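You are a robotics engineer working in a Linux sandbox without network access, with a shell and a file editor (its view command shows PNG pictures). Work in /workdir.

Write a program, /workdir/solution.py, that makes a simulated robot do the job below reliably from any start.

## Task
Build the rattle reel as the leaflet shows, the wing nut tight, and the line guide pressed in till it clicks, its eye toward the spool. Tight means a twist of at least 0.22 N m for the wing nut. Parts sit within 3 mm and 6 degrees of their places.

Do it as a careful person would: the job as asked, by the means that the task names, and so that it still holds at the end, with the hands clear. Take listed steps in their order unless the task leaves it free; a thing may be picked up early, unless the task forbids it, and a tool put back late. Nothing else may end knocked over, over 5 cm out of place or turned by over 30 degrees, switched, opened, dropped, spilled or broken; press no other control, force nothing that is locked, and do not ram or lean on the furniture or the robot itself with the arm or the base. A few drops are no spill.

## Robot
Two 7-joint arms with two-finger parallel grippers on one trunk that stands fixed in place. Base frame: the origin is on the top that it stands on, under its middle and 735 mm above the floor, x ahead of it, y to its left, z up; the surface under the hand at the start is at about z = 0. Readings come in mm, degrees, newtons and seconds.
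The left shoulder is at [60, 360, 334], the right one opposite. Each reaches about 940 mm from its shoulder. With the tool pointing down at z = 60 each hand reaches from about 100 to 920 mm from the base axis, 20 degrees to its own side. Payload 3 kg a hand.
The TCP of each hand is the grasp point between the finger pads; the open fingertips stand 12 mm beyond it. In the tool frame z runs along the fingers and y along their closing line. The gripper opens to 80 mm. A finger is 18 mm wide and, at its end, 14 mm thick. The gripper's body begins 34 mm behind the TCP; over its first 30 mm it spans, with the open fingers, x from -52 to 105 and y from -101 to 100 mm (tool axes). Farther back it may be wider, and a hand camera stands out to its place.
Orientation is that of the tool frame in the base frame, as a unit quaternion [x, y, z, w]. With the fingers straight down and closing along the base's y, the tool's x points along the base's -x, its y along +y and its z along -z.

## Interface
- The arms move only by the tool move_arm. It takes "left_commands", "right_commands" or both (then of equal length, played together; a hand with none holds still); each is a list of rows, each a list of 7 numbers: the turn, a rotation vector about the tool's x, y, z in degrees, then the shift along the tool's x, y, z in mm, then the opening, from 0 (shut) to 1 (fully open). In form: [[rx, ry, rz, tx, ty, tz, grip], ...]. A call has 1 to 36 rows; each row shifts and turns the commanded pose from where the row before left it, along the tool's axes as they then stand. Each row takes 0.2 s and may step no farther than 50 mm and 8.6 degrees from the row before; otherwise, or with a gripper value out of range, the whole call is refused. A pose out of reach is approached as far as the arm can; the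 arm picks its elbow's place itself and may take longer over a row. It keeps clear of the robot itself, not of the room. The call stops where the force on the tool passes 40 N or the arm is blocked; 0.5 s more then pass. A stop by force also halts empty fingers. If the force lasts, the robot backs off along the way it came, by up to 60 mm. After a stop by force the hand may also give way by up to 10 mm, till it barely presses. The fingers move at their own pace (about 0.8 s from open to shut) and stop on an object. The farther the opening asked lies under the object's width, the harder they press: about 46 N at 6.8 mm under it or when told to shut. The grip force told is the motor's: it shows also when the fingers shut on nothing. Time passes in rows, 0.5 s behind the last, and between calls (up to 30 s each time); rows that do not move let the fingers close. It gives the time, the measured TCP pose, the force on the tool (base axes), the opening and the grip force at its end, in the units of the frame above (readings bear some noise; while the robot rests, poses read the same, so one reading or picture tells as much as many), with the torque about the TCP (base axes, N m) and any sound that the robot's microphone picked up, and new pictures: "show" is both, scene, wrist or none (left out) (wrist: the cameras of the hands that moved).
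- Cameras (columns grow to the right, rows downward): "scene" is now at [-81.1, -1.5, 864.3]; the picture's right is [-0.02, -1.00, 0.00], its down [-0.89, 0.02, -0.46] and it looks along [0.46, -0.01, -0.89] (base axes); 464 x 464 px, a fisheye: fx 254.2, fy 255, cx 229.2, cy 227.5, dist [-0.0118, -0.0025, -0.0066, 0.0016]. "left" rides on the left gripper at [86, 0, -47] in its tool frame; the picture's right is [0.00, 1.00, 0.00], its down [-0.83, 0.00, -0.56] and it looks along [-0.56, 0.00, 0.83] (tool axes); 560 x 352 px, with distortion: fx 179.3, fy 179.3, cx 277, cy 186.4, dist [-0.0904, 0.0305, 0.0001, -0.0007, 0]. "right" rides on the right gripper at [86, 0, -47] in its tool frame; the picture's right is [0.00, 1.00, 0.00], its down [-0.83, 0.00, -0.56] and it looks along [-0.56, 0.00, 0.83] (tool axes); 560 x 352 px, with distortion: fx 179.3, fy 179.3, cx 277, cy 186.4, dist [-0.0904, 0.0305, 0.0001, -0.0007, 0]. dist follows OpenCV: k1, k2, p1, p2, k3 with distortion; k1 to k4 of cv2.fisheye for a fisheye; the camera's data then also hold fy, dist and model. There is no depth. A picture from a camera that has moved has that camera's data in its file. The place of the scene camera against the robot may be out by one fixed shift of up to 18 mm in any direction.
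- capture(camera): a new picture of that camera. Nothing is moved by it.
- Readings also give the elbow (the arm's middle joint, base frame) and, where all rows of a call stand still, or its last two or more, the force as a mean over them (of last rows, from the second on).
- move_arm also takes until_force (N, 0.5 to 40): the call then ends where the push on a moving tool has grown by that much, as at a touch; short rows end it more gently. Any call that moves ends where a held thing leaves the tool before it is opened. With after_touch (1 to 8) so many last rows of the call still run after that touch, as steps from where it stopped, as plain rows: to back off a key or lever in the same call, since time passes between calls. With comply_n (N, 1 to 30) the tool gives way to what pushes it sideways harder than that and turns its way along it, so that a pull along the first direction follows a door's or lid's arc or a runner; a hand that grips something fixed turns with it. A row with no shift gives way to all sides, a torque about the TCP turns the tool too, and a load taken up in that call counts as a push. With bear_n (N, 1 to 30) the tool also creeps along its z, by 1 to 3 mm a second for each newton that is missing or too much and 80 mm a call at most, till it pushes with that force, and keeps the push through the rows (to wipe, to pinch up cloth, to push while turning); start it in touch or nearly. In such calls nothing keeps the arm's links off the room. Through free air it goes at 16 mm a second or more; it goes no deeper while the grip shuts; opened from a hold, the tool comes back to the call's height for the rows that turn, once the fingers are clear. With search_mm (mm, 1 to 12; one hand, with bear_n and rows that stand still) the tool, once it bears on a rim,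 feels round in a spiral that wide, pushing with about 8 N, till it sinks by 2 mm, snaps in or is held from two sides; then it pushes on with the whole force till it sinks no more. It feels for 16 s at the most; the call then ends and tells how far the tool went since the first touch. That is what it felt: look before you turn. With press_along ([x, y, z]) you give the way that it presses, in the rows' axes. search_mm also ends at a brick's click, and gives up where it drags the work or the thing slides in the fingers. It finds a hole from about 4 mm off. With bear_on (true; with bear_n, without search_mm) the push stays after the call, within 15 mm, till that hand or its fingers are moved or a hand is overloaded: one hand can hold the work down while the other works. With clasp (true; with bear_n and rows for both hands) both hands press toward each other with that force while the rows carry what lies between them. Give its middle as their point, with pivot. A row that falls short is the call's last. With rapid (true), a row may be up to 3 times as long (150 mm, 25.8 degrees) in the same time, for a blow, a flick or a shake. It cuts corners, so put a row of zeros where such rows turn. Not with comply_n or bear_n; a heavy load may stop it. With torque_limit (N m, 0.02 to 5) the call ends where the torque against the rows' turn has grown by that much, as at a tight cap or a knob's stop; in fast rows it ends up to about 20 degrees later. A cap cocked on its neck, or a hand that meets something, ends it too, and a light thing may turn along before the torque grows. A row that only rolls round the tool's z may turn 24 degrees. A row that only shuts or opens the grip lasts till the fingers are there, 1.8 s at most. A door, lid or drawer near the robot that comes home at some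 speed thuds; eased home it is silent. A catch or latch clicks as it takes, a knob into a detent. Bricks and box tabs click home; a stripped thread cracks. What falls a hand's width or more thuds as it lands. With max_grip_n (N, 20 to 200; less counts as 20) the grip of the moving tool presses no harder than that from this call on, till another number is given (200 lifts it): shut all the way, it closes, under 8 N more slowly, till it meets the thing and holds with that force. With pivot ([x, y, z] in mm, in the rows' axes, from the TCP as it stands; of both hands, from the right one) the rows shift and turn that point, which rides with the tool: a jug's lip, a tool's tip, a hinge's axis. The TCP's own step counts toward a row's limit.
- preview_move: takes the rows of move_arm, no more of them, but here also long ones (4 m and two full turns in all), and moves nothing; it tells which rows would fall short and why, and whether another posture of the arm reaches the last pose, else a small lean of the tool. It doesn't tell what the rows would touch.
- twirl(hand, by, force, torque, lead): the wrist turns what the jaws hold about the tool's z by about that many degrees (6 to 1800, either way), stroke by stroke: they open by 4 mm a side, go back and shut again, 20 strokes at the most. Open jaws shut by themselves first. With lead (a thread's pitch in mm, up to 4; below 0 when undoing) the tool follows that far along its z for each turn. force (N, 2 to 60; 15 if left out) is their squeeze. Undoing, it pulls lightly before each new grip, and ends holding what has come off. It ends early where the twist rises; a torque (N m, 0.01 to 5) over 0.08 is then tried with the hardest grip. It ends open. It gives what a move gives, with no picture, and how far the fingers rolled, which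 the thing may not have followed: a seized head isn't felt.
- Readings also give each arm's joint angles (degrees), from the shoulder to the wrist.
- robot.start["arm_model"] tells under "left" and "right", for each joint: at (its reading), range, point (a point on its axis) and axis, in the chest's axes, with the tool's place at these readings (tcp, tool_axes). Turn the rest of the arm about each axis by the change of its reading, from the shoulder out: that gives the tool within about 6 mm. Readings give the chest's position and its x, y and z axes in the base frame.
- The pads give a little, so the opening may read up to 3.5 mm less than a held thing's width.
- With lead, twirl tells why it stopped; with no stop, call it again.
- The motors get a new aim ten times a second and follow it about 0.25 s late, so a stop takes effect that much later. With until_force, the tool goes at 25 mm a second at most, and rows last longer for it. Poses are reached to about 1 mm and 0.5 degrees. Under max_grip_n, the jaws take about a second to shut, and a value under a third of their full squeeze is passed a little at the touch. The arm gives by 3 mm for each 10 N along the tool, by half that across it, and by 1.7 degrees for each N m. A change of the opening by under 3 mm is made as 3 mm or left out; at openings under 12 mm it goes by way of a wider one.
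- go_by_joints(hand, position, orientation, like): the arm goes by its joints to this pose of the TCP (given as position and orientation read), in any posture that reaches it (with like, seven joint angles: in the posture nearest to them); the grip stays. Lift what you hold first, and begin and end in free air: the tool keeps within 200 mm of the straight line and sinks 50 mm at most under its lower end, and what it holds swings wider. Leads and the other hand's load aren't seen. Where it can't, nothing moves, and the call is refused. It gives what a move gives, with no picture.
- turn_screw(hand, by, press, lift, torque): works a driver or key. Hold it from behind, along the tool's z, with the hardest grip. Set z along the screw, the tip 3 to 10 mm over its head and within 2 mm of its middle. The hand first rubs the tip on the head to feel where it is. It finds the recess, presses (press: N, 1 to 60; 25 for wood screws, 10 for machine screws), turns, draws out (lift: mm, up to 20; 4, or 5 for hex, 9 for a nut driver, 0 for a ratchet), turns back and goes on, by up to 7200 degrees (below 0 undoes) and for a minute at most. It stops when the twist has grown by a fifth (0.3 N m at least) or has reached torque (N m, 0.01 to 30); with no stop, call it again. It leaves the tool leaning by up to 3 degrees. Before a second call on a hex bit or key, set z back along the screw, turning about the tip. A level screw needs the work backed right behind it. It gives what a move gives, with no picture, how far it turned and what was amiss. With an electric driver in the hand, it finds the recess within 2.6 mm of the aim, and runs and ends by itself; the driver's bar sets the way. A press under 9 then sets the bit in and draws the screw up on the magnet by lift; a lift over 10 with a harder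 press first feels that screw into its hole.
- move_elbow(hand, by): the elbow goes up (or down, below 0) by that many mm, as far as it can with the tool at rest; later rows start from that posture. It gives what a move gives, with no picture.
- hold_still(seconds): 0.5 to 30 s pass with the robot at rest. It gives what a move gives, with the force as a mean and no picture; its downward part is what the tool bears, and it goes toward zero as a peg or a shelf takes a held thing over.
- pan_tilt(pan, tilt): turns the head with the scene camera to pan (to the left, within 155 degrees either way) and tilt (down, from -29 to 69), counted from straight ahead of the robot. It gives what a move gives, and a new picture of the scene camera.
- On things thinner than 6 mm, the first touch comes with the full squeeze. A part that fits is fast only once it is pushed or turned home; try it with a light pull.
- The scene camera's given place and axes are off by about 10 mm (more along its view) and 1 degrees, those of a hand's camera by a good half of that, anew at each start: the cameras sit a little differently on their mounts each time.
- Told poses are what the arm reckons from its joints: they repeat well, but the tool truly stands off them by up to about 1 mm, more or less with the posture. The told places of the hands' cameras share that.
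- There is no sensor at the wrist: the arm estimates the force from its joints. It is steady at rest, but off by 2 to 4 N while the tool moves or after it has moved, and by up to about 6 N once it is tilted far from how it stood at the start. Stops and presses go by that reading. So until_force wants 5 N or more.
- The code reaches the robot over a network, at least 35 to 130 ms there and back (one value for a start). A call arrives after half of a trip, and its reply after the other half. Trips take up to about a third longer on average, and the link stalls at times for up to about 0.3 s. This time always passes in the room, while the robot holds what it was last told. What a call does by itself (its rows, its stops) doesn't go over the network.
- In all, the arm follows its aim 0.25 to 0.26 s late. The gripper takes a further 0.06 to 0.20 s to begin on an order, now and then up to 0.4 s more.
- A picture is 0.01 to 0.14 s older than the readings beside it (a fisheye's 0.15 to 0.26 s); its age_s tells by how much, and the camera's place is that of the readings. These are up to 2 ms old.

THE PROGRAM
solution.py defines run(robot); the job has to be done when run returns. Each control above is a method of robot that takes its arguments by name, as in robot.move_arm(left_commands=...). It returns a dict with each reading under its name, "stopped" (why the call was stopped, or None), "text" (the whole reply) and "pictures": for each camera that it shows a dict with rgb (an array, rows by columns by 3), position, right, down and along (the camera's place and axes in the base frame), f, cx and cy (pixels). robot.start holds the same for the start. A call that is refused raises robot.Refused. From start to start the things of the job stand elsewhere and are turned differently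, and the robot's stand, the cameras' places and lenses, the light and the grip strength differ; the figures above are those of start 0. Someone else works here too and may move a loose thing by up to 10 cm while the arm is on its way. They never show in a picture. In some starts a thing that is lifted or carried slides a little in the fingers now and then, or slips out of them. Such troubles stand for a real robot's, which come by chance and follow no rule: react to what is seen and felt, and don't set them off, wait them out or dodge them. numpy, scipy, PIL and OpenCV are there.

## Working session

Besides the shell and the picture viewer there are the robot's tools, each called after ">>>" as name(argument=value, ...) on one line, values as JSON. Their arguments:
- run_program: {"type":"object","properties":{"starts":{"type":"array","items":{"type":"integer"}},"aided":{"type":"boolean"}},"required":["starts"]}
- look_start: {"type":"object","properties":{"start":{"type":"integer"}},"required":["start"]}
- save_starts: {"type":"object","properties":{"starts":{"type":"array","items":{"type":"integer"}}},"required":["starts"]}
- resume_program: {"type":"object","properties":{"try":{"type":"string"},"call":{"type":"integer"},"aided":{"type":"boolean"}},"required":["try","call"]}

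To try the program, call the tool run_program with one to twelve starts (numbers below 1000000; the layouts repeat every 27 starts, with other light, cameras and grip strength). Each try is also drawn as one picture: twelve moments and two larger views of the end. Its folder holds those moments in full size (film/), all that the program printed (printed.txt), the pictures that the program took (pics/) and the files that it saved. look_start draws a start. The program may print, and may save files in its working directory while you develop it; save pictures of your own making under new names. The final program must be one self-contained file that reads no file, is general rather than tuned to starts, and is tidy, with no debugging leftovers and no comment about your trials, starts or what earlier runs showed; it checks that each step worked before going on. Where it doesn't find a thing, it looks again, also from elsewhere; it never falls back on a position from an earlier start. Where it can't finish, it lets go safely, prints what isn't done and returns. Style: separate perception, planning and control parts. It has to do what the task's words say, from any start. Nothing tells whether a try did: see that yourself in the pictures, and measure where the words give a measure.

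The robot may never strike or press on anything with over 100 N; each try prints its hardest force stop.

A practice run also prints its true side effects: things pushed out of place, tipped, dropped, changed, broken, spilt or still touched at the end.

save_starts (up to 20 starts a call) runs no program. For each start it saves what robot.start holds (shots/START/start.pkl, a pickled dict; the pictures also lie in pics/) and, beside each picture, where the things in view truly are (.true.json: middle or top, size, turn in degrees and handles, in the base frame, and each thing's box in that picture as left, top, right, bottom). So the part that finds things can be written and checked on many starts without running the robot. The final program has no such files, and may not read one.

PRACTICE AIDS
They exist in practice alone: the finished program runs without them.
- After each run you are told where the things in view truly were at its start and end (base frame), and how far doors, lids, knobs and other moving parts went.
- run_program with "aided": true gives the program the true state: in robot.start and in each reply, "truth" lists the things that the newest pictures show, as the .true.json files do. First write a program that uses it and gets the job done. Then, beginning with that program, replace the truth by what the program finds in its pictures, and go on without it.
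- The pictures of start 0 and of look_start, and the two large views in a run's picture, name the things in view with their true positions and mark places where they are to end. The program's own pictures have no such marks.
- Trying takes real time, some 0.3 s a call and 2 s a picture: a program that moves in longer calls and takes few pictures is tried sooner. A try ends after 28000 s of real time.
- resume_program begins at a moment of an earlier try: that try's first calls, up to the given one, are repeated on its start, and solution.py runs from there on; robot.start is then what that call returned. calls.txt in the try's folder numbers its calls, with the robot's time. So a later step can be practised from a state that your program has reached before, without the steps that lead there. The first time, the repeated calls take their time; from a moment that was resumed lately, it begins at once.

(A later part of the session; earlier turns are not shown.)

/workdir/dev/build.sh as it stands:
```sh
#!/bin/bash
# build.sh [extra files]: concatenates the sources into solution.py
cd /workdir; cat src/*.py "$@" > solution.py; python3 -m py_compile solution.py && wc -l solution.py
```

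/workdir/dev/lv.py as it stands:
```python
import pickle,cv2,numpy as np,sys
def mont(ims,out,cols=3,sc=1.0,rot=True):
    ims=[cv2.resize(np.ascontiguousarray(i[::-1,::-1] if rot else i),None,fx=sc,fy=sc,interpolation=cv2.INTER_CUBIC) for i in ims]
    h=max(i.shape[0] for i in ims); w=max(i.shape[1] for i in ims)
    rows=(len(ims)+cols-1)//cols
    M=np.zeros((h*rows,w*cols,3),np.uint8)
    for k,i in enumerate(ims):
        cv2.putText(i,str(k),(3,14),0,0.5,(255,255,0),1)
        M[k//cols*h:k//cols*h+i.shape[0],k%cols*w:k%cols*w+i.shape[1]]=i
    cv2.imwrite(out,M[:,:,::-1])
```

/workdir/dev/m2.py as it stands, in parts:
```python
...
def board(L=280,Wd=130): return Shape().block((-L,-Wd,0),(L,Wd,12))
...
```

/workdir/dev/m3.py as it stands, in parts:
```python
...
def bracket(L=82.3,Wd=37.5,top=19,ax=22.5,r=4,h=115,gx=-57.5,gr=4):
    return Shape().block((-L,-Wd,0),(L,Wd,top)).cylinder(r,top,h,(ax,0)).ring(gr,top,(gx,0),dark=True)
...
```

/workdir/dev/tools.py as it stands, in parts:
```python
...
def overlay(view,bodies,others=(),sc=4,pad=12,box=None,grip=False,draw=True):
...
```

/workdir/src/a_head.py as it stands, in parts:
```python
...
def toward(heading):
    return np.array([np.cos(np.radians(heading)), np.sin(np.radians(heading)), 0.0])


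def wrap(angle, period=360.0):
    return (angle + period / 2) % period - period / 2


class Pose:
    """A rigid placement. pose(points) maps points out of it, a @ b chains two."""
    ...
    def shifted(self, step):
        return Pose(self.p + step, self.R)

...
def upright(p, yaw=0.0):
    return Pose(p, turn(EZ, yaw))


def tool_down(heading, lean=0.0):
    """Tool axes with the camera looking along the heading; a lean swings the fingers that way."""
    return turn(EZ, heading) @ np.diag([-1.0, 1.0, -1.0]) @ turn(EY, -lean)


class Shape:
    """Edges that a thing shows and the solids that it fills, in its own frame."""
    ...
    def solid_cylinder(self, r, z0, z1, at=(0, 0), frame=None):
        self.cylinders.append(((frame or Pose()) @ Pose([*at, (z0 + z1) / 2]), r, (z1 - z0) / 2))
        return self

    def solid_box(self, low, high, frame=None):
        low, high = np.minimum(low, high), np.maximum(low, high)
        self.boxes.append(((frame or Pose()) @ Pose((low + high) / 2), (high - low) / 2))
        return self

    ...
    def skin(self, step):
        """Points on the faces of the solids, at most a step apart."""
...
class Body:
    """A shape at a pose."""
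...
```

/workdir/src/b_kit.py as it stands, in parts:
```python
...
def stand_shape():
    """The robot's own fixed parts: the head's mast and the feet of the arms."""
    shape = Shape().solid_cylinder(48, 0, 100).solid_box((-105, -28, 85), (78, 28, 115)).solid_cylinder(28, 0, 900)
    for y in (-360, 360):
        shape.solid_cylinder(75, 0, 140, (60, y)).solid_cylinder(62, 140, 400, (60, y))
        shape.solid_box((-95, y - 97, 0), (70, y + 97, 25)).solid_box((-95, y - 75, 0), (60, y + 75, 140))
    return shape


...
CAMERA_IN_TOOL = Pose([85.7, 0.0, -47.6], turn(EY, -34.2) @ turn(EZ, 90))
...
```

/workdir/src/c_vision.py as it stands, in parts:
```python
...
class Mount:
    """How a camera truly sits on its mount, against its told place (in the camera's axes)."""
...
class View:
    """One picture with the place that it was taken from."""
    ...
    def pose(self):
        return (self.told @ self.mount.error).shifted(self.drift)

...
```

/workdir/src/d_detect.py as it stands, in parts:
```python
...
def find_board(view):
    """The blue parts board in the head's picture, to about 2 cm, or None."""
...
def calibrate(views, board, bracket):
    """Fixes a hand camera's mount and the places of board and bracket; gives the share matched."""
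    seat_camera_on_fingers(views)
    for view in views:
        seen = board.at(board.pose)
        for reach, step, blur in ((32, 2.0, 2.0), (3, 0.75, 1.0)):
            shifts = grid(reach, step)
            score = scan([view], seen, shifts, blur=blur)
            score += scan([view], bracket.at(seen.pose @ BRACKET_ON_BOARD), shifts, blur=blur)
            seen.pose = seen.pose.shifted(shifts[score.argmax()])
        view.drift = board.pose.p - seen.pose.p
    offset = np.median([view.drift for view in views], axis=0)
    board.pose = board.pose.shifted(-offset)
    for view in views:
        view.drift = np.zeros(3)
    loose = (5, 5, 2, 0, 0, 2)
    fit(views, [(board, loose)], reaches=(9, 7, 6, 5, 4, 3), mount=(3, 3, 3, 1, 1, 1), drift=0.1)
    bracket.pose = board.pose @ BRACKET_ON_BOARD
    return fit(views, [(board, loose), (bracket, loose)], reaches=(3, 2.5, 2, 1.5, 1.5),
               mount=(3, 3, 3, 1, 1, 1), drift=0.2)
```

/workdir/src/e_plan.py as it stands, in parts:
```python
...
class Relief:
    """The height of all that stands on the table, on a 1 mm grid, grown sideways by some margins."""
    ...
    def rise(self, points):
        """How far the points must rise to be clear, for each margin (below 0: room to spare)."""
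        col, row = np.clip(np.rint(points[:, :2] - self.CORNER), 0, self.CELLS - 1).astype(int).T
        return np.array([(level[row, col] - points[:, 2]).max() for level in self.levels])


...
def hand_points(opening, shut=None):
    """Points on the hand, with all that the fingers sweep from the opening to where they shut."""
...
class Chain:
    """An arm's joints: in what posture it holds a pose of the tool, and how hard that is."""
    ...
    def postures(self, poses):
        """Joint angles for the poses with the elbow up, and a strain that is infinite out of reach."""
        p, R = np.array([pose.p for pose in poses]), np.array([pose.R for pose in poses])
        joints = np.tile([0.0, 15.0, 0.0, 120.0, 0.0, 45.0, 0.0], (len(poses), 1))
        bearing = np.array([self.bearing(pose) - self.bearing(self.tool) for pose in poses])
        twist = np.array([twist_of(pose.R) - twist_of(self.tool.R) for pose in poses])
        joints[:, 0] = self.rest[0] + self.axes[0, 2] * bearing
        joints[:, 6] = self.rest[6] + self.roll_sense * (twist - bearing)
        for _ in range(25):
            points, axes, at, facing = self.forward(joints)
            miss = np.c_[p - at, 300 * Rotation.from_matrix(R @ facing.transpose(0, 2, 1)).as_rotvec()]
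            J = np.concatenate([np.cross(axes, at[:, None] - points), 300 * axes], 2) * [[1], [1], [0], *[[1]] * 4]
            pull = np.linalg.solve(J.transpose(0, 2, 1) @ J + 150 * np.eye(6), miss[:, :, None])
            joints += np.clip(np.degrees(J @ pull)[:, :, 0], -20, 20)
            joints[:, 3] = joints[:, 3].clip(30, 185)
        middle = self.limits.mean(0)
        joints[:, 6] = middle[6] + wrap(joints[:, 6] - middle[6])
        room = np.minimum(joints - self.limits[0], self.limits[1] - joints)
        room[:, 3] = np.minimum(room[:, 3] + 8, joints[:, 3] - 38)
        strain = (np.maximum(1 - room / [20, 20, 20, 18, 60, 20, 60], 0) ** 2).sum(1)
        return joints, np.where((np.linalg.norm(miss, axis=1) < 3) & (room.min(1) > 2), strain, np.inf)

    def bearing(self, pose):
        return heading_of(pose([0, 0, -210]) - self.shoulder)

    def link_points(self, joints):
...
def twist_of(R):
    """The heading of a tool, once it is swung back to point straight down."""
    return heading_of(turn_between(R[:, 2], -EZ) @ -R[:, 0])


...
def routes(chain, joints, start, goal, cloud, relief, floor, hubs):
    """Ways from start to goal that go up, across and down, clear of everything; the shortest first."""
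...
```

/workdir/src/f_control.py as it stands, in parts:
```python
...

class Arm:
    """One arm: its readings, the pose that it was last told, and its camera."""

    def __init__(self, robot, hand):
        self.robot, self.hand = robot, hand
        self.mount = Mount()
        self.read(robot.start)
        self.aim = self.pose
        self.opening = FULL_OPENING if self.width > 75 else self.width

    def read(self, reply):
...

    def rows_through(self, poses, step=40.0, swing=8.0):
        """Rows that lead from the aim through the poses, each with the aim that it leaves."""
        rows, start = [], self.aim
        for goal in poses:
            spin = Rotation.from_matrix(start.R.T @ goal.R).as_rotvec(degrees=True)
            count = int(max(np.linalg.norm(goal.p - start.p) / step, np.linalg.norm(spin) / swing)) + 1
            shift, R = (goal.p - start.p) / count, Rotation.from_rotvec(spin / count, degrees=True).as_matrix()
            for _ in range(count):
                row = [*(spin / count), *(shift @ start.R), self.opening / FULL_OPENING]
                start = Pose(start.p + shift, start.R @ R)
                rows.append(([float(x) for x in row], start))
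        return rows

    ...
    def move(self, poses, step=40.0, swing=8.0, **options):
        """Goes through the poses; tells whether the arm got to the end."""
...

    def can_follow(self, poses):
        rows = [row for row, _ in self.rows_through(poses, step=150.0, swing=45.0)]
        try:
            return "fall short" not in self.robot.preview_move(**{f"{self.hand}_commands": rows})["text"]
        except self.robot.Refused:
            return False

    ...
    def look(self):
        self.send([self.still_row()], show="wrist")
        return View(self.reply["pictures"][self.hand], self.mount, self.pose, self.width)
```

```bash
cd /workdir; python3 - <<'E'
p='src/f_control.py'; s=open(p).read()
s=s.replace('''        self.mount = Mount()
        self.read''','''        self.mount, self.chain = Mount(), Chain(robot.start, hand)
        self.held, self.parked = None, False
        self.read''')
s=s.replace('''class Arm:
''','''class Stuck(Exception):
    """A step that the robot can't do."""


class Arm:
''')
s=s.replace('''    def can_follow(self, poses):
        rows = [row for row, _ in self.rows_through(poses, step=150.0, swing=45.0)]
''','''    def can_follow(self, poses):
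        stride = len(poses) // 16 + 1
        poses = [poses[0], *poses[1:-2:stride], *poses[-2:]]
        rows = [row for row, _ in self.rows_through(poses, step=600.0, swing=90.0)]
''')
s=s.replace("step=40.0, swing=8.0","step=48.0, swing=8.4")
s+='''
    def cloud(self):
        """Points on the hand and on what it holds, in the tool's frame."""
        held = [] if self.held is None else [self.held.pose(self.held.shape.skin(4.0))]
        return np.vstack([hand_points(max(self.width, self.opening)), *held])


class Rig:
    """Both arms, moved round the things of the scene; one is parked while the other works."""

    PARKS = {"left": (-15.0, 380.0, 430.0), "right": (-100.0, 420.0, 400.0)}
    CRUISE = 85.0

    def __init__(self, robot, scene):
        self.scene = scene
        self.arms = {hand: Arm(robot, hand) for hand in HANDS}

    def travel(self, arm, goal, floor=CRUISE):
        """Takes the hand to the goal by a clear way; tells whether it got there."""
        for other in self.arms.values():
            if other is not arm and not other.parked:
                self.park(other)
        return self.drive(arm, goal, floor)

    def drive(self, arm, goal, floor):
        arm.parked = False
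        hubs = [self.scene.board.pose([x, 0, 0]) for x in (0, 200)] + [arm.chain.shoulder + 430 * EX]
        for way in routes(arm.chain, arm.joints, arm.aim, goal, arm.cloud(), Relief(self.scene.solids()), floor, hubs):
            if arm.can_follow(way):
                return arm.move(way)
        return False

    def park(self, arm):
        bearing, radius, z = self.PARKS[arm.hand]
        place = arm.chain.shoulder + radius * toward(bearing)
        arm.parked = self.drive(arm, Pose([*place[:2], z], tool_down(bearing)), 150.0)
        if not arm.parked:
            raise Stuck(f"the {arm.hand} arm can't get out of the way")
'''
open(p,'w').write(s)
p='src/d_detect.py'; s=open(p).read()
s=s.replace("((32, 2.0, 2.0), (3, 0.75, 1.0))","((51, 3.0, 2.5), (4, 1.0, 1.0))")
s+='''

class Scene:
    """What the robot knows to stand on the table."""

    def __init__(self, board_pose):
        self.board = Body(BOARD, board_pose, "board")
        self.bracket = Body(BRACKET, board_pose @ BRACKET_ON_BOARD, "bracket")
        self.leaflet = Body(LEAFLET, board_pose @ LEAFLET_BEHIND_BOARD, "leaflet")
        self.stand = Body(STAND, Pose(), "stand")
        self.clutter, self.loose, self.built = [], [], []

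    def solids(self, without=None):
        fixed = [self.board, self.bracket, self.leaflet, self.stand]
        return [body for body in fixed + self.clutter + self.loose + self.built if body is not without]
'''
open(p,'w').write(s)
E
cat > dev/rec.py <<'E'


# ---- development recorder
import pickle, time as _time
NAMES = {"spool spacer": "spacer", "spool bushing": "bushing", "red spool half": "red half", "cream spool half": "cream half", "reel bell": "bell", "spool rung": "rung", "drag washer": "washer", "wing nut": "wing nut", "line guide": "guide"}
class Rec:
    def __init__(s, robot):
        s._r = robot; s.start = robot.start; s.Refused = robot.Refused; s.n = 0; s.truth = robot.start.get("truth"); s.last = robot.start; s.spent = {}
    def __getattr__(s, name):
        f = getattr(s._r, name)
        def call(*a, **k):
            t = _time.time(); r = f(*a, **k); s.n += 1
            key = name + ('+pic' if r.get('pictures') else ''); c = s.spent.setdefault(key, [0, 0.]); c[0] += 1; c[1] += _time.time() - t
            if r.get("truth"): s.truth = r["truth"]
            if name == 'preview_move':
                if 'fall short' in r['text']: print('  PREVIEW', s.n, r['text'][:330].replace('\n', ' | '))
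            elif 'time' in r:
                s.last = r
                if 'out of reach' in r['text']: print('  REACH', s.n, r['text'][:200].replace('\n', ' | '))
            return r
        return call
def pack(view, **k):
    return dict(jpg=cv2.imencode('.png', view.rgb)[1], focal=view.focal, centre=view.centre, dist=view.dist, tool=(view.tool.p, view.tool.R), opening=view.opening, **k)
E
cat > dev/x_data.py <<'E'
SURVEY = {"left": [(-90, -20, 190, 180, -25), (-40, -50, 170, -90, -10), (20, -10, 190, 0, -25), (-60, -20, 190, 80, -15)],
          "right": [(200, -70, 190, -20, -25), (230, -10, 170, 90, -10), (200, -50, 190, 190, -20)]}
def run(robot):
    robot = Rec(robot); out = []
    scene = Scene(find_board(View(robot.start["pictures"]["scene"], Mount())))
    rig = Rig(robot, scene); b0 = scene.board.pose
    for arm in rig.arms.values():
        arm.move([arm.aim.shifted(EZ * max(0, 350 - arm.aim.p[2]))])
    T = {}
    def note():
        for t in robot.truth: T[(t['name'], tuple(t['centre']))] = t
    for hand in HANDS:
        arm = rig.arms[hand]
        for x, y, z, hd, lean in SURVEY[hand]:
            ok = rig.travel(arm, Pose(b0([x, y, z]), tool_down(b0.yaw + hd, lean)), 150)
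            if not ok: print('travel failed', hand, x, y, hd, arm.joints, arm.reply['stopped'])
            v = arm.look(); note()
            out.append(pack(v, hand=hand, kind='survey', truth=robot.truth))
    print('survey done', robot.last['time'], {k: (v[0], round(v[1])) for k, v in robot.spent.items()})
    bt = [t for t in T.values() if 'board' in t['name']][0]
    scene.__init__(upright([*bt['centre'][:2], 0], -45))
    for t in T.values():
        if t['name'] in NAMES: scene.loose.append(Body(Shape().solid_cylinder(t['size'][0] / 2, 0, t['foot_top_z'][1]), Pose([*t['centre'][:2], 0]), NAMES[t['name']]))
    relief = Relief(scene.solids())
    todo = [t for t in T.values() if NAMES.get(t['name']) in ('spacer', 'red half', 'cream half', 'bell', 'wing nut')]
    todo.sort(key=lambda t: t['centre'][1] - t['centre'][0])
    for t in todo:
        c = np.array(t['centre']); hand = 'left' if np.hypot(c[0] - 60, c[1] - 360) < 740 else 'right'; arm = rig.arms[hand]; used = []
        for k in range(2):
            poses = [Pose(c + EZ * (70 + 30 * ('half' in t['name'])), tool_down(h, -8)) for h in range(0, 360, 15)]
            J, S = arm.chain.postures(poses); cloud = arm.cloud()
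            cost = [s + abs(j[6] - arm.joints[6]) / 300 + (relief.rise(p(cloud))[-1] > -8) * 100 + sum(abs(wrap(twist_of(p.R) - u)) < 70 for u in used) * 10 for p, j, s in zip(poses, J, S)]
            for i in np.argsort(cost)[:3]:
                if cost[i] < 50 and rig.travel(arm, poses[i]): used.append(twist_of(poses[i].R)); break
            else:
                print('no view', t['name'], c, np.sort(cost)[:3], arm.reply['stopped']); continue
            v = arm.look(); out.append(pack(v, hand=hand, kind='close', thing=t, truth=robot.truth))
    print('done', robot.last['time'], {k: (v[0], round(v[1])) for k, v in robot.spent.items()})
    pickle.dump(dict(views=out, board=(b0.p, b0.R), truth=list(T.values())), open('data.pkl', 'wb'))
E
dev/build.sh dev/rec.py dev/x_data.py
```

```text
1016 solution.py
```

>>> run_program(starts=[8,3], aided=true)

```text
start 8: the program ran to its end; ended at 96 s after 86 calls; force stops 0; side effects: none; picture: runs/008_start8/film.png
truly, at the start (base frame, mm): spool spacer middle [298.0, -104.0, 18.0], turned 158.0 degrees; spool bushing middle [377.0, -111.0, 47.0], turned -45.0 degrees; red spool half middle [84.0, -117.0, 34.0], turned -75.0 degrees; cream spool half middle [210.0, 36.0, 24.0], turned -173.0 degrees; reel bell middle [499.0, -160.0, 21.0], turned -64.0 degrees; reel bell middle [651.0, -296.0, 9.0], turned -45.0 degrees; reel bell middle [573.0, -366.0, 9.0], turned -25.0 degrees; spool rung middle [451.0, -249.0, 42.0], turned -45.0 degrees; spool rung middle [487.0, -284.0, 42.0], turned -45.0 degrees; spool rung middle [522.0, -320.0, 42.0], turned -45.0 degrees; spool rung middle [490.0, -210.0, 42.0], turned -45.0 degrees; spool rung middle [525.0, -245.0, 42.0], turned -45.0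 degrees; spool rung middle [561.0, -281.0, 42.0], turned -45.0 degrees; drag washer middle [419.0, -153.0, 22.0], turned -45.0 degrees; wing nut middle [215.0, -301.0, 7.0], turned 122.0 degrees; line guide middle [430.0, -411.0, 49.0], turned -45.0 degrees
truly, at the end (base frame, mm): spool spacer middle [298.0, -104.0, 18.0], turned 158.0 degrees; red spool half middle [84.0, -117.0, 34.0], turned -75.0 degrees; cream spool half middle [210.0, 36.0, 24.0], turned -173.0 degrees; reel bell middle [499.0, -160.0, 21.0], turned -64.0 degrees; reel bell middle [651.0, -296.0, 9.0], turned -45.0 degrees; wing nut middle [215.0, -301.0, 7.0], turned 122.0 degrees; reel bracket middle [288.0, -199.0, 70.0], turned -45.0 degrees; reel parts board middle [320.0, -168.0, 18.0], turned -45.0 degrees; reel leaflet middle [509.0, 19.0, 133.0], turned -42.0 degrees
d meet the other arm; short by 84.0 mm and 2.0 degrees; no clear posture reaches the last pose from here; it does with the tool turned by [-11.0, 11.0, 0.0] degrees about the base axes)
  PREVIEW 64 left hand would fall short: row 8, 9, 10 (row 8: the arm would meet the other arm; short by 30.0 mm and 6.0 degrees; no clear posture reaches the last pose from here; it does with the tool turned by [-7.0, 13.0, 0.0] degrees about the base axes)
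  PREVIEW 65 left hand would fall short: row 10, 11 (row 10: the arm would meet the other arm; short by 24.0 mm and 3.0 degrees; no clear posture reaches the last pose from here; it does with the tool turned by [-7.0, 13.0, 0.0] degrees about the base axes)
  PREVIEW 66 left hand would fall short: row 11, 12 (row 11: the arm would meet the other arm; short by 10.0 mm and 1.0 degrees; no clear posture reaches the last pose from here; it does with the tool turned by [-7.0, 13.0, 0.0] degrees about the base axes)
  PREVIEW 67 left hand would fall short: row 12, 13 (row 12: the arm would meet the other arm; short by 84.0 mm and 2.0 degrees; no clear posture reaches the last pose from here; it does with the tool turned by [-7.0, 13.0, 0.0] degrees about the base axes)
  PREVIEW 68 left hand would fall short: row 10, 11, 12 (row 10: the arm would meet the other arm; short by 26.0 mm and 6.0 degrees; no clear posture reaches the last pose from here; it does with the tool turned by [-4.0, 14.0, 0.0] degrees about the base axes)
  PREVIEW 69 left hand would fall short: row 11, 12 (row 11: the arm would meet the other arm; short by 23.0 mm and 4.0 degrees; no clear posture reaches the last pose from here; it does with the tool turned by [-4.0, 14.0, 0.0] degrees about the base axes)
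  PREVIEW 70 left hand would fall short: row 12, 13 (row 12: the arm would meet the other arm; short by 21.0 mm and 3.0 degrees; no clear posture reaches the last pose from here; it does with the tool turned by [-4.0, 14.0, 0.0] degrees about the base axes)
  PREVIEW 71 left hand would fall short: row 12, 13 (row 12: the arm would meet the other arm; short by 73.0 mm and 3.0 degrees; no clear posture reaches the last pose from here; it does with the tool turned by [-4.0, 14.0, 0.0] degrees about the base axes)
no view wing nut [ 215. -301.    7.] [0.05661256 0.10169012 0.14804238] None
no view red spool half [  84. -117.   34.] [0.21267721 0.38443395 0.43232448] None
done 96.2 {'move_arm': (23, 44), 'preview_move': (45, 12), 'move_arm+pic': (18, 18)}

start 3: the program crashed; ended at 46 s after 27 calls; force stops 0; side effects: none; picture: runs/008_start3/film.png
truly, at the start (base frame, mm): spool spacer middle [327.0, -105.0, 18.0], turned 92.0 degrees; spool bushing middle [377.0, -111.0, 47.0], turned -45.0 degrees; red spool half middle [144.0, -69.0, 34.0], turned -45.0 degrees; cream spool half middle [251.0, 12.0, 24.0], turned 63.0 degrees; reel bell middle [345.0, -359.0, 21.0], turned 97.0 degrees; reel bell middle [593.0, -319.0, 7.0], turned -118.0 degrees; reel bell middle [393.0, -189.0, 21.0], turned -91.0 degrees; spool rung middle [451.0, -249.0, 42.0], turned -45.0 degrees; spool rung middle [487.0, -284.0, 42.0], turned -45.0 degrees; spool rung middle [522.0, -320.0, 42.0], turned -45.0 degrees; spool rung middle [490.0, -210.0, 42.0], turned -45.0 degrees; spool rung middle [525.0, -245.0, 42.0], turned -45.0 degrees; spool rung middle [561.0, -281.0, 42.0], turned -45.0 degrees; drag washer middle [419.0, -153.0, 22.0], turned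 -45.0 degrees; wing nut middle [153.0, -182.0, 22.0], turned 100.0 degrees; line guide middle [430.0, -411.0, 49.0], turned -45.0 degrees
truly, at the end (base frame, mm): spool spacer middle [327.0, -105.0, 18.0], turned 92.0 degrees; spool bushing middle [377.0, -111.0, 47.0], turned -45.0 degrees; red spool half middle [144.0, -69.0, 34.0], turned -45.0 degrees; cream spool half middle [251.0, 12.0, 24.0], turned 63.0 degrees; reel bell middle [345.0, -359.0, 21.0], turned 97.0 degrees; reel bell middle [593.0, -319.0, 7.0], turned -118.0 degrees; reel bell middle [393.0, -189.0, 21.0], turned -91.0 degrees; spool rung middle [451.0, -249.0, 42.0], turned -45.0 degrees; spool rung middle [487.0, -284.0, 42.0], turned -45.0 degrees; spool rung middle [522.0, -320.0, 42.0], turned -45.0 degrees; spool rung middle [490.0, -210.0, 42.0], turned -45.0 degrees; spool rung middle [525.0, -245.0, 42.0], turned -45.0 degrees; spool rung middle [561.0, -281.0, 42.0], turned -45.0 degrees; drag washer middle [419.0, -153.0, 22.0], turned -45.0 degrees; wing nut middle [153.0, -182.0, 22.0], turned 100.0 degrees; line guide middle [430.0, -411.0, 49.0], turned -45.0 degrees
survey done 45.8 {'move_arm': (11, 23), 'preview_move': (9, 2), 'move_arm+pic': (7, 7)}
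Traceback (most recent call last):
  File "solution.py", line 997, in run
    bt = [t for t in T.values() if 'board' in t['name']][0]
         ~~~~~~~~~~~~~~~~~~~~~~~~~~~~~~~~~~~~~~~~~~~~~~~^^^
IndexError: list index out of range
```

```bash
cd /workdir; cut -c1-260 runs/008_start8/printed.txt | head -30; cat runs/008_start3/printed.txt | head -5 | cut -c1-250; cat runs/008_start8/calls.txt | cut -c1-150 | head -30; python3 -c "
import pickle
d=pickle.load(open('runs/008_start8/data.pkl','rb'))
for v in d['views']: print(v['kind'],[t['name'][-6:] for t in v['truth']])"
```

```text
survey done 45.4 {'move_arm': (11, 22), 'preview_move': (9, 2), 'move_arm+pic': (7, 7)}
  PREVIEW 48 left hand would fall short: row 8, 9, 10 (row 8: the arm would meet the other arm; short by 20.0 mm and 3.0 degrees; no clear posture reaches the last pose from here; it does with the tool turned by [-11.0, 11.0, 0.0] degrees about the base axes)
  PREVIEW 49 left hand would fall short: row 10, 11 (row 10: the arm would meet the other arm; short by 23.0 mm and 2.0 degrees; no clear posture reaches the last pose from here; it does with the tool turned by [-11.0, 11.0, 0.0] degrees about the base axes)
  PREVIEW 50 left hand would fall short: row 10, 11 (row 10: the arm would meet the other arm; short by 10.0 mm and 1.0 degrees; no clear posture reaches the last pose from here; it does with the tool turned by [-11.0, 11.0, 0.0] degrees about the base axes)
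  PREVIEW 51 left hand would fall short: row 12, 13 (row 12: the arm would meet the other arm; short by 84.0 mm and 2.0 degrees; no clear posture reaches the last pose from here; it does with the tool turned by [-11.0, 11.0, 0.0] degrees about the base axes)
  PREVIEW 52 left hand would fall short: row 8, 9, 10 (row 8: the arm would meet the other arm; short by 30.0 mm and 6.0 degrees; no clear posture reaches the last pose from here; it does with the tool turned by [-7.0, 13.0, 0.0] degrees about the base axes)
  PREVIEW 53 left hand would fall short: row 10, 11 (row 10: the arm would meet the other arm; short by 24.0 mm and 3.0 degrees; no clear posture reaches the last pose from here; it does with the tool turned by [-7.0, 13.0, 0.0] degrees about the base axes)
  PREVIEW 54 left hand would fall short: row 11, 12 (row 11: the arm would meet the other arm; short by 10.0 mm and 1.0 degrees; no clear posture reaches the last pose from here; it does with the tool turned by [-7.0, 13.0, 0.0] degrees about the base axes)
  PREVIEW 55 left hand would fall short: row 12, 13 (row 12: the arm would meet the other arm; short by 84.0 mm and 2.0 degrees; no clear posture reaches the last pose from here; it does with the tool turned by [-7.0, 13.0, 0.0] degrees about the base axes)
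  PREVIEW 56 left hand would fall short: row 10, 11, 12 (row 10: the arm would meet the other arm; short by 26.0 mm and 6.0 degrees; no clear posture reaches the last pose from here; it does with the tool turned by [-4.0, 14.0, 0.0] degrees about the base axes
  PREVIEW 57 left hand would fall short: row 11, 12 (row 11: the arm would meet the other arm; short by 23.0 mm and 4.0 degrees; no clear posture reaches the last pose from here; it does with the tool turned by [-4.0, 14.0, 0.0] degrees about the base axes)
  PREVIEW 58 left hand would fall short: row 12, 13 (row 12: the arm would meet the other arm; short by 21.0 mm and 3.0 degrees; no clear posture reaches the last pose from here; it does with the tool turned by [-4.0, 14.0, 0.0] degrees about the base axes)
  PREVIEW 59 left hand would fall short: row 12, 13 (row 12: the arm would meet the other arm; short by 73.0 mm and 3.0 degrees; no clear posture reaches the last pose from here; it does with the tool turned by [-4.0, 14.0, 0.0] degrees about the base axes)
no view wing nut [ 215. -301.    7.] [0.05661256 0.10169012 0.14804238] None
  PREVIEW 60 left hand would fall short: row 8, 9, 10 (row 8: the arm would meet the other arm; short by 20.0 mm and 3.0 degrees; no clear posture reaches the last pose from here; it does with the tool turned by [-11.0, 11.0, 0.0] degrees about the base axes)
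  PREVIEW 61 left hand would fall short: row 10, 11 (row 10: the arm would meet the other arm; short by 23.0 mm and 2.0 degrees; no clear posture reaches the last pose from here; it does with the tool turned by [-11.0, 11.0, 0.0] degrees about the base axes)
  PREVIEW 62 left hand would fall short: row 10, 11 (row 10: the arm would meet the other arm; short by 10.0 mm and 1.0 degrees; no clear posture reaches the last pose from here; it does with the tool turned by [-11.0, 11.0, 0.0] degrees about the base axes)
  PREVIEW 63 left hand would fall short: row 12, 13 (row 12: the arm would meet the other arm; short by 84.0 mm and 2.0 degrees; no clear posture reaches the last pose from here; it does with the tool turned by [-11.0, 11.0, 0.0] degrees about the base axes)
  PREVIEW 64 left hand would fall short: row 8, 9, 10 (row 8: the arm would meet the other arm; short by 30.0 mm and 6.0 degrees; no clear posture reaches the last pose from here; it does with the tool turned by [-7.0, 13.0, 0.0] degrees about the base axes)
  PREVIEW 65 left hand would fall short: row 10, 11 (row 10: the arm would meet the other arm; short by 24.0 mm and 3.0 degrees; no clear posture reaches the last pose from here; it does with the tool turned by [-7.0, 13.0, 0.0] degrees about the base axes)
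  PREVIEW 66 left hand would fall short: row 11, 12 (row 11: the arm would meet the other arm; short by 10.0 mm and 1.0 degrees; no clear posture reaches the last pose from here; it does with the tool turned by [-7.0, 13.0, 0.0] degrees about the base axes)
  PREVIEW 67 left hand would fall short: row 12, 13 (row 12: the arm would meet the other arm; short by 84.0 mm and 2.0 degrees; no clear posture reaches the last pose from here; it does with the tool turned by [-7.0, 13.0, 0.0] degrees about the base axes)
  PREVIEW 68 left hand would fall short: row 10, 11, 12 (row 10: the arm would meet the other arm; short by 26.0 mm and 6.0 degrees; no clear posture reaches the last pose from here; it does with the tool turned by [-4.0, 14.0, 0.0] degrees about the base axes
  PREVIEW 69 left hand would fall short: row 11, 12 (row 11: the arm would meet the other arm; short by 23.0 mm and 4.0 degrees; no clear posture reaches the last pose from here; it does with the tool turned by [-4.0, 14.0, 0.0] degrees about the base axes)
  PREVIEW 70 left hand would fall short: row 12, 13 (row 12: the arm would meet the other arm; short by 21.0 mm and 3.0 degrees; no clear posture reaches the last pose from here; it does with the tool turned by [-4.0, 14.0, 0.0] degrees about the base axes)
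  PREVIEW 71 left hand would fall short: row 12, 13 (row 12: the arm would meet the other arm; short by 73.0 mm and 3.0 degrees; no clear posture reaches the last pose from here; it does with the tool turned by [-4.0, 14.0, 0.0] degrees about the base axes)
no view wing nut [ 215. -301.    7.] [0.05661256 0.10169012 0.14804238] None
no view red spool half [  84. -117.   34.] [0.21267721 0.38443395 0.43232448] None
done 96.2 {'move_arm': (23, 44), 'preview_move': (45, 12), 'move_arm+pic': (18, 18)}
survey done 45.8 {'move_arm': (11, 23), 'preview_move': (9, 2), 'move_arm+pic': (7, 7)}
Traceback (most recent call last):
1 2.0 s move_arm
2 2.8 s move_arm
3 2.9 s preview_move
4 6.7 s move_arm
5 6.8 s preview_move
6 14.0 s move_arm
7 14.7 s move_arm
8 14.8 s preview_move
9 18.2 s move_arm
10 19.0 s move_arm
11 19.1 s preview_move
12 22.4 s move_arm
13 23.2 s move_arm
14 23.3 s preview_move
15 26.5 s move_arm
16 27.3 s move_arm
17 27.4 s preview_move
18 30.7 s move_arm
19 30.8 s preview_move
20 35.1 s move_arm
21 35.9 s move_arm
22 36.0 s preview_move
23 40.0 s move_arm
24 40.7 s move_arm
25 40.8 s preview_move
26 44.6 s move_arm
27 45.4 s move_arm
28 45.5 s preview_move
29 47.7 s move_arm
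30 48.5 s move_arm
survey ['spacer', 'ushing', 'l half', 'l half', 'l bell', 'l rung', 'l rung', 'l rung', 'l rung', 'l rung', 'l rung', 'washer', 'ng nut', ' guide', 'racket', ' board']
survey ['spacer', 'ushing', 'l half', 'l half', 'l bell', 'l bell', 'l bell', 'l rung', 'l rung', 'l rung', 'l rung', 'l rung', 'l rung', 'washer', 'ng nut', ' guide']
survey ['spacer', 'ushing', 'l half', 'l half', 'l bell', 'l bell', 'l rung', 'l rung', 'l rung', 'l rung', 'l rung', 'l rung', 'washer', 'ng nut', ' guide', 'racket']
survey ['spacer', 'ushing', 'l half', 'l half', 'l bell', 'l bell', 'l rung', 'l rung', 'l rung', 'l rung', 'l rung', 'l rung', 'washer', 'ng nut', ' guide', 'racket']
survey ['spacer', 'ushing', 'l half', 'l half', 'l bell', 'l bell', 'l bell', 'l rung', 'l rung', 'l rung', 'l rung', 'l rung', 'l rung', 'washer', 'ng nut', ' guide']
survey ['spacer', 'ushing', 'l half', 'l half', 'l bell', 'l bell', 'l rung', 'l rung', 'l rung', 'l rung', 'l rung', 'l rung', 'washer', 'ng nut', ' guide', ' cloth']
survey ['spacer', 'ushing', 'l half', 'l half', 'l bell', 'l bell', 'l bell', 'l rung', 'l rung', 'l rung', 'l rung', 'l rung', 'l rung', 'washer', 'ng nut', ' guide']
close ['spacer', 'ushing', 'l half', 'l half', 'l bell', 'l bell', 'l bell', 'l rung', 'l rung', 'l rung', 'l rung', 'l rung', 'l rung', 'washer', 'ng nut', ' guide']
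close ['spacer', 'ushing', 'l half', 'l half', 'l bell', 'l bell', 'l bell', 'l rung', 'l rung', 'l rung', 'l rung', 'l rung', 'l rung', 'washer', 'ng nut', ' guide']
close ['spacer', 'ushing', 'l half', 'l half', 'l bell', 'l bell', 'l bell', 'l rung', 'l rung', 'l rung', 'l rung', 'l rung', 'l rung', 'washer', 'ng nut', ' guide']
close ['spacer', 'ushing', 'l half', 'l half', 'l bell', 'l bell', 'l bell', 'l rung', 'l rung', 'l rung', 'l rung', 'l rung', 'l rung', 'washer', 'ng nut', ' guide']
close ['ushing', 'l half', 'l half', 'l bell', 'l bell', 'l bell', 'l rung', 'l rung', 'l rung', 'l rung', 'l rung', 'l rung', 'washer', 'ng nut', ' guide', 'eaflet']
close ['spacer', 'ushing', 'l half', 'l half', 'l bell', 'l bell', 'l bell', 'l rung', 'l rung', 'l rung', 'l rung', 'l rung', 'l rung', 'washer', 'ng nut', ' guide']
close ['spacer', 'ushing', 'l half', 'l half', 'l bell', 'l bell', 'l bell', 'l rung', 'l rung', 'l rung', 'l rung', 'l rung', 'l rung', 'washer', 'ng nut', ' guide']
close ['spacer', 'ushing', 'l half', 'l half', 'l bell', 'l bell', 'l bell', 'l rung', 'l rung', 'l rung', 'l rung', 'l rung', 'l rung', 'washer', 'ng nut', ' guide']
close ['ushing', 'l half', 'l half', 'l bell', 'l bell', 'l bell', 'l rung', 'l rung', 'l rung', 'l rung', 'l rung', 'l rung', 'washer', 'ng nut', ' guide', 'racket']
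close ['ushing', 'l half', 'l half', 'l bell', 'l bell', 'l bell', 'l rung', 'l rung', 'l rung', 'l rung', 'l rung', 'l rung', 'washer', 'ng nut', ' guide', 'racket']
close ['spacer', 'ushing', 'l half', 'l half', 'l bell', 'l bell', 'l bell', 'l rung', 'l rung', 'l rung', 'l rung', 'l rung', 'l rung', 'washer', 'ng nut', ' guide']
```

View /workdir/runs/008_start8/film.png

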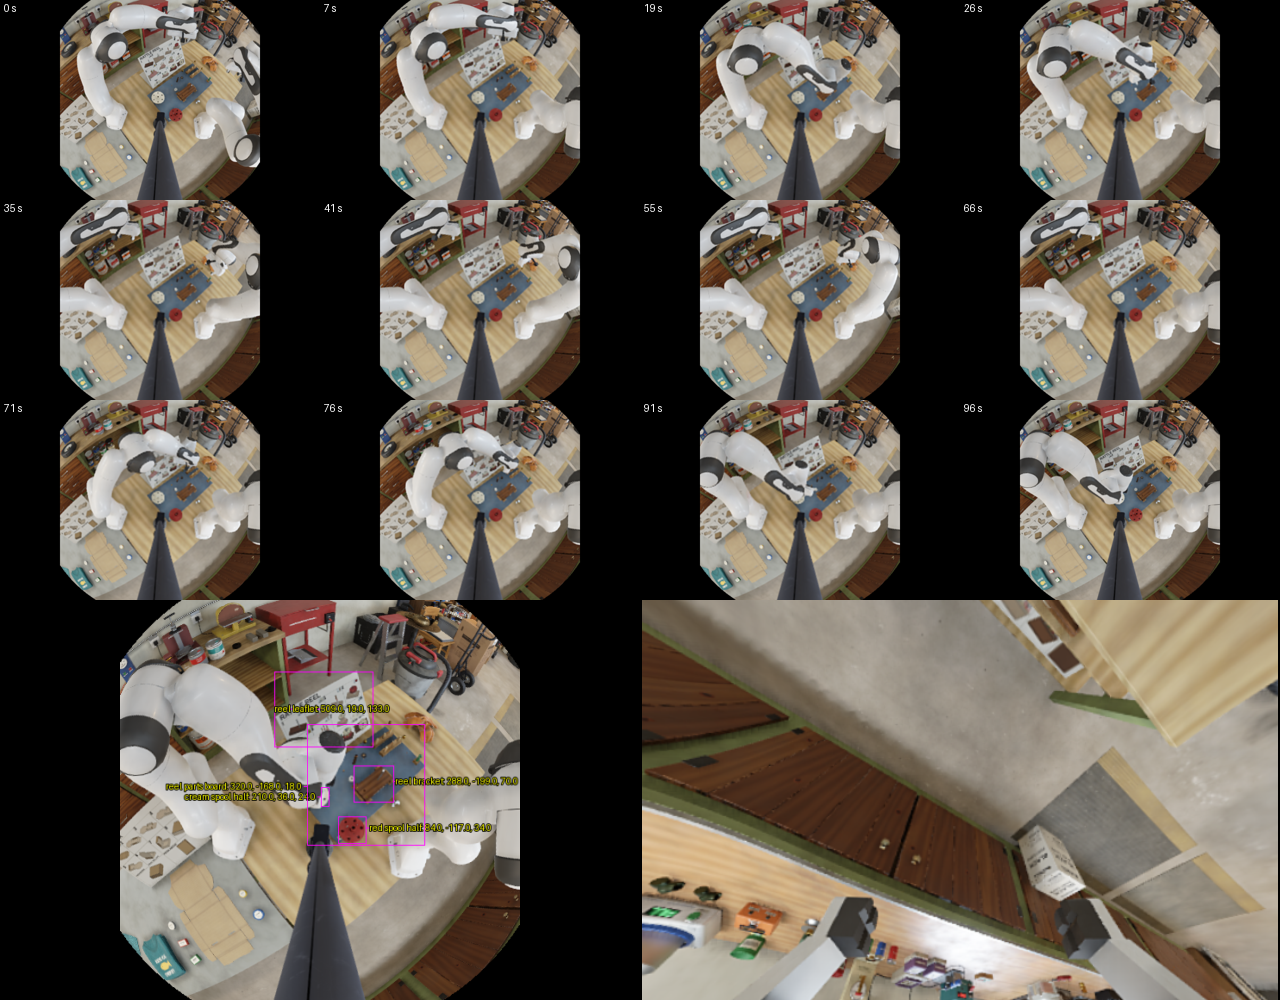

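```bash
cd /workdir; cat > dev/x_probe.py <<'E'
import re
def probe(arm, poses):
    rows = [row for row, _ in arm.rows_through(poses, step=600.0, swing=90.0)]
    t = arm.robot._r.preview_move(**{f"{arm.hand}_commands": rows})["text"]
    m = re.search(r"fall short: row ([\d, ]+) \(row (\d+): (.*?); short by ([\d.]+) mm", t)
    return (None, t) if not m else ((int(m[2]) - len(rows), m[3], float(m[4])), t)
def run(robot):
    robot = Rec(robot)
    scene = Scene(upright([320, -168, 0], -45)); rig = Rig(robot, scene)
    for arm in rig.arms.values():
        arm.move([arm.aim.shifted(EZ * max(0, 350 - arm.aim.p[2]))])
    L, R = rig.arms['left'], rig.arms['right']
    rig.drive(L, Pose([330, -100, 250], tool_down(-135)), 150)
    B = np.array([60, -360, 0.])
    for bearing in (-30, -60, -100, -135):
        rig.PARKS = {"left": rig.PARKS['left'], "right": (bearing, 420., 400.)}; rig.park(R); print('park', bearing, R.joints)
        for d in (20, 45, 70):
            res = []
            for z in (15, 60, 120):
                r, t = probe(L, [Pose(B + 330 * toward(d) + z * EZ, tool_down(180 + d)), Pose(B + 80 * toward(d) + z * EZ, tool_down(180 + d))])
                res.append(r and (r[0], r[2] + 80))
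            print('  dir', d, res, r[1])
    rig.PARKS = {"left": rig.PARKS['left'], "right": (-100, 420., 400.)}; rig.park(R)
    for y in (-60, -117, -180):
        for hd, lean in ((180, 0), (180, 15), (-90, 0)):
            r, t = probe(L, [Pose([280, y, 55], tool_down(hd, lean)), Pose([0, y, 55], tool_down(hd, lean))])
            print('mast', y, hd, lean, r)
    print(t)
    rig.travel(R, Pose([400, -250, 200], tool_down(135)))
    for d in (20, 50, 80):
        for lean in (0, 15):
            r, t = probe(R, [Pose(B + 330 * toward(d) + 55 * EZ, tool_down(180 + d if d<30 else d, lean if d<30 else -lean)), Pose(B + 100 * toward(d) + 55 * EZ, tool_down(180 + d if d<30 else d, lean if d<30 else -lean))])
            print('self', d, lean, r)
    print(probe(R, [R.aim.shifted(EZ*10)])[1])
E
dev/build.sh dev/rec.py dev/x_probe.py
```

```text
1011 solution.py
```

>>> run_program(starts=[5])

```text
start 5: the program ran to its end; ended at 33 s after 70 calls; force stops 0; side effects: none; picture: runs/009_start5/film.png
truly, at the start (base frame, mm): spool spacer middle [320.0, -19.0, 18.0], turned 29.0 degrees; spool bushing middle [377.0, -111.0, 47.0], turned -45.0 degrees; red spool half middle [144.0, -69.0, 34.0], turned -45.0 degrees; cream spool half middle [238.0, 26.0, 24.0], turned -45.0 degrees; reel bell middle [336.0, -397.0, 9.0], turned 113.0 degrees; reel bell middle [554.0, -369.0, 9.0], turned -18.0 degrees; reel bell middle [467.0, -452.0, 9.0], turned 113.0 degrees; spool rung middle [451.0, -249.0, 42.0], turned -45.0 degrees; spool rung middle [487.0, -284.0, 42.0], turned -45.0 degrees; spool rung middle [522.0, -320.0, 42.0], turned -45.0 degrees; spool rung middle [490.0, -210.0, 42.0], turned -45.0 degrees; spool rung middle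 [525.0, -245.0, 42.0], turned -45.0 degrees; spool rung middle [561.0, -281.0, 42.0], turned -45.0 degrees; drag washer middle [419.0, -153.0, 22.0], turned -45.0 degrees; wing nut middle [245.0, -256.0, 22.0], turned -33.0 degrees; line guide middle [430.0, -411.0, 49.0], turned -45.0 degrees
truly, at the end (base frame, mm): spool spacer middle [320.0, -19.0, 18.0], turned 29.0 degrees; spool bushing middle [377.0, -111.0, 47.0], turned -45.0 degrees; red spool half middle [144.0, -69.0, 34.0], turned -45.0 degrees; cream spool half middle [238.0, 26.0, 24.0], turned -45.0 degrees; reel bell middle [336.0, -397.0, 9.0], turned 113.0 degrees; reel bell middle [554.0, -369.0, 9.0], turned -18.0 degrees; reel bell middle [467.0, -452.0, 9.0], turned 113.0 degrees; spool rung middle [451.0, -249.0, 42.0], turned -45.0 degrees; spool rung middle [487.0, -284.0, 42.0], turned -45.0 degrees; spool rung middle [522.0, -320.0, 42.0], turned -45.0 degrees; spool rung middle [490.0, -210.0, 42.0], turned -45.0 degrees; spool rung middle [525.0, -245.0, 42.0], turned -45.0 degrees; spool rung middle [561.0, -281.0, 42.0], turned -45.0 degrees; drag washer middle [419.0, -153.0, 22.0], turned -45.0 degrees; wing nut middle [245.0, -256.0, 22.0], turned -33.0 degrees; line guide middle [430.0, -411.0, 49.0], turned -45.0 degrees
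park -30 [-23.2 -25.   -5.9 134.1  -2.9  70.7   2.4]
  dir 20 [(0, 156.0), (0, 160.0), (0, 169.0)] the arm would meet the other arm
  dir 45 [(0, 158.0), (0, 172.0), (0, 183.0)] the arm would meet the other arm
  dir 70 [(0, 156.0), (0, 186.0), (0, 196.0)] the arm would meet the other arm
park -60 [-38.1 -26.4 -19.  133.8  -8.5  71.5   7.5]
  dir 20 [(0, 156.0), (0, 166.0), (0, 170.0)] the arm would meet the other arm
  dir 45 [(0, 158.0), (0, 184.0), (0, 194.0)] the arm would meet the other arm
  dir 70 [(0, 156.0), (0, 183.0), (0, 193.0)] the arm would meet the other arm
park -100 [-59.1 -30.7 -34.7 133.2 -17.6  73.7  15. ]
  dir 20 [(0, 156.0), (0, 182.0), (0, 190.0)] the arm would meet the other arm
  dir 45 [(0, 158.0), (0, 186.0), (0, 195.0)] the arm would meet the other arm
  dir 70 [(0, 156.0), (0, 165.0), (0, 176.0)] the arm would meet the other arm
park -135 [-79.8 -37.4 -45.  132.5 -26.   77.4  22.9]
  dir 20 [(0, 160.0), (0, 190.0), (0, 206.0)] the arm would meet the other arm
  dir 45 [(0, 158.0), (0, 174.0), (0, 185.0)] the arm would meet the other arm
  dir 70 [(0, 156.0), (0, 156.0), (0, 163.0)] the arm would meet the other arm
mast -60 180 0 (0, "the arm would meet the robot's body", 77.0)
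mast -60 180 15 (0, "the arm would meet the robot's body", 82.0)
mast -60 -90 0 (0, "the arm would meet the robot's body", 82.0)
mast -117 180 0 (0, "the arm would meet the robot's body", 45.0)
mast -117 180 15 (0, "the arm would meet the robot's body", 34.0)
mast -117 -90 0 (0, "the arm would meet the robot's body", 34.0)
mast -180 180 0 (0, "the arm would meet the robot's body", 144.0)
mast -180 180 15 (0, "the arm would meet the robot's body", 131.0)
mast -180 -90 0 None
every row is in reach
self 20 0 (0, 'joint 4, 7 at its end (1 is at the shoulder)', 173.0)
self 20 15 (0, "the arm would meet the robot's body", 137.0)
self 50 0 (0, 'joint 4 at its end (1 is at the shoulder)', 133.0)
self 50 15 (0, "the arm would meet the robot's body", 137.0)
self 80 0 (-1, "the arm would meet the robot's body", 6.0)
self 80 15 (-1, "the arm would meet the robot's body", 9.0)
every row is in reach
```

```bash
cd /workdir; python3 - <<'E'
p='src/b_kit.py'; s=open(p).read()
s=s.replace('''    """The robot's own fixed parts: the head's mast and the feet of the arms."""
    shape = Shape().solid_cylinder(48, 0, 100).solid_box((-105, -28, 85), (78, 28, 115)).solid_cylinder(28, 0, 900)
    for y in (-360, 360):
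        shape.solid_cylinder(75, 0, 140, (60, y)).solid_cylinder(62, 140, 400, (60, y))
''','''    """The feet of the head's mast and of the arms."""
    shape = Shape().solid_cylinder(48, 0, 140).solid_box((-105, -28, 85), (78, 28, 115))
    for y in (-360, 360):
        shape.solid_cylinder(75, 0, 140, (60, y))
''')
open(p,'w').write(s)
p='src/e_plan.py'; s=open(p).read()
s=s.replace('''        strain = (np.maximum(1 - room / [20, 20, 20, 18, 60, 20, 60], 0) ** 2).sum(1)
''','''        strain = (np.maximum(1 - room / [20, 20, 20, 18, 60, 20, 60], 0) ** 2).sum(1)
        for centre, back, need in ((self.shoulder * [1, -1, 0], 210, 210), (self.shoulder * [1, -1, 0], 100, 170),
                                   (0 * EZ, 210, 165)):
            gap = np.linalg.norm((p - back * R[:, :, 2] - centre)[:, :2], axis=1)
            strain += (np.maximum(need - gap, 0) / 18) ** 2
''')
open(p,'w').write(s)
p='dev/x_data.py'; s=open(p).read()
s=s.replace('''    bt = [t for t in T.values() if 'board' in t['name']][0]
    scene.__init__(upright([*bt['centre'][:2], 0], -45))''','''    scene.__init__(upright([320, -168, 0], -45))''')
s=s.replace("tool_down(h, -8)) for h in range(0, 360, 15)]","tool_down(h, l)) for h in range(0, 360, 15) for l in (-25, -8, 8, 20)]")
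s=s.replace("cost = [s + ","cost = [s + abs(180 - p.tilt - 8) / 30 + (p.axis @ p.R[:, 0] * 0 + (p.R[2, 0] < 0)) * .3 + ")
open(p,'w').write(s)
E
cat >> dev/tools.py <<'E'
NAMES = {"spool spacer": "spacer", "spool bushing": "bushing", "red spool half": "red half", "cream spool half": "cream half", "reel bell": "bell", "spool rung": "rung", "drag washer": "washer", "wing nut": "wing nut", "line guide": "guide"}
def unpack(v,mount):
    tool=Pose(*v['tool']); cam=tool@CAMERA_IN_TOOL
    pic=dict(rgb=cv2.imdecode(v['jpg'],1),f=v['focal'][0],fy=v['focal'][1],cx=v['centre'][0],cy=v['centre'][1],dist=v['dist'],position=cam.p,right=cam.R[:,0],down=cam.R[:,1],along=cam.R[:,2])
    w=View(pic,mount,tool,v['opening']); w.meta=v; return w
def load(f):
    d=pickle.load(open(f,'rb')); M={h:Mount() for h in HANDS}
    return d,M,[unpack(v,M[v['hand']]) for v in d['views']]
def show_mount(m): return 't',(CAMERA_IN_TOOL.R@m.error.p).round(2),'r',Rotation.from_matrix(m.error.R).as_rotvec(degrees=True).round(2)
E
cd dev; cat > t.py <<'E'
from tools import *
import time
d,M,V=load('/workdir/runs/008_start8/data.pkl')
ims=[]
for h in HANDS:
    sc=Scene(Pose(*d['board'])); vs=[v for v in V if v.meta['hand']==h and v.meta['kind']=='survey']
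    t=time.time(); sh=calibrate(vs,sc.board,sc.bracket)
    print(h,sh,time.time()-t,show_mount(M[h]),sc.board.pose.p,sc.board.pose.yaw,sc.bracket.pose.p,sc.bracket.pose.yaw,[v.drift for v in vs])
    for v in vs: ims.append(overlay(v,[sc.board,sc.bracket,sc.leaflet],sc=1,box=(0,0,560,352)))
mont(ims,'/workdir/pics/m.png',3,1)
E
python3 t.py
```

```text
left 0.7617504000663757 1.2564387321472168 ('t', array([-2.45, -0.95, -0.06]), 'r', array([-0.55,  0.16, -0.1 ])) [ 320.53 -167.81    0.27] -45.0019421174239 [ 288.36 -199.26   12.77] -44.915537376229395 [array([ 0.08, -0.31,  0.08]), array([-0.04, -0.23, -0.12]), array([0.09, 0.42, 0.01]), array([-0.12,  0.12,  0.02])]
right 0.7819507122039795 0.9211769104003906 ('t', array([-3.95, -5.14,  9.98]), 'r', array([ 0.22,  0.07, -0.8 ])) [ 319.59 -168.13    0.78] -44.876659539332245 [ 287.74 -200.09   12.91] -44.96834194771463 [array([0.1 , 0.09, 0.04]), array([-0.08,  0.19, -0.16]), array([-0.01, -0.29,  0.12])]
```

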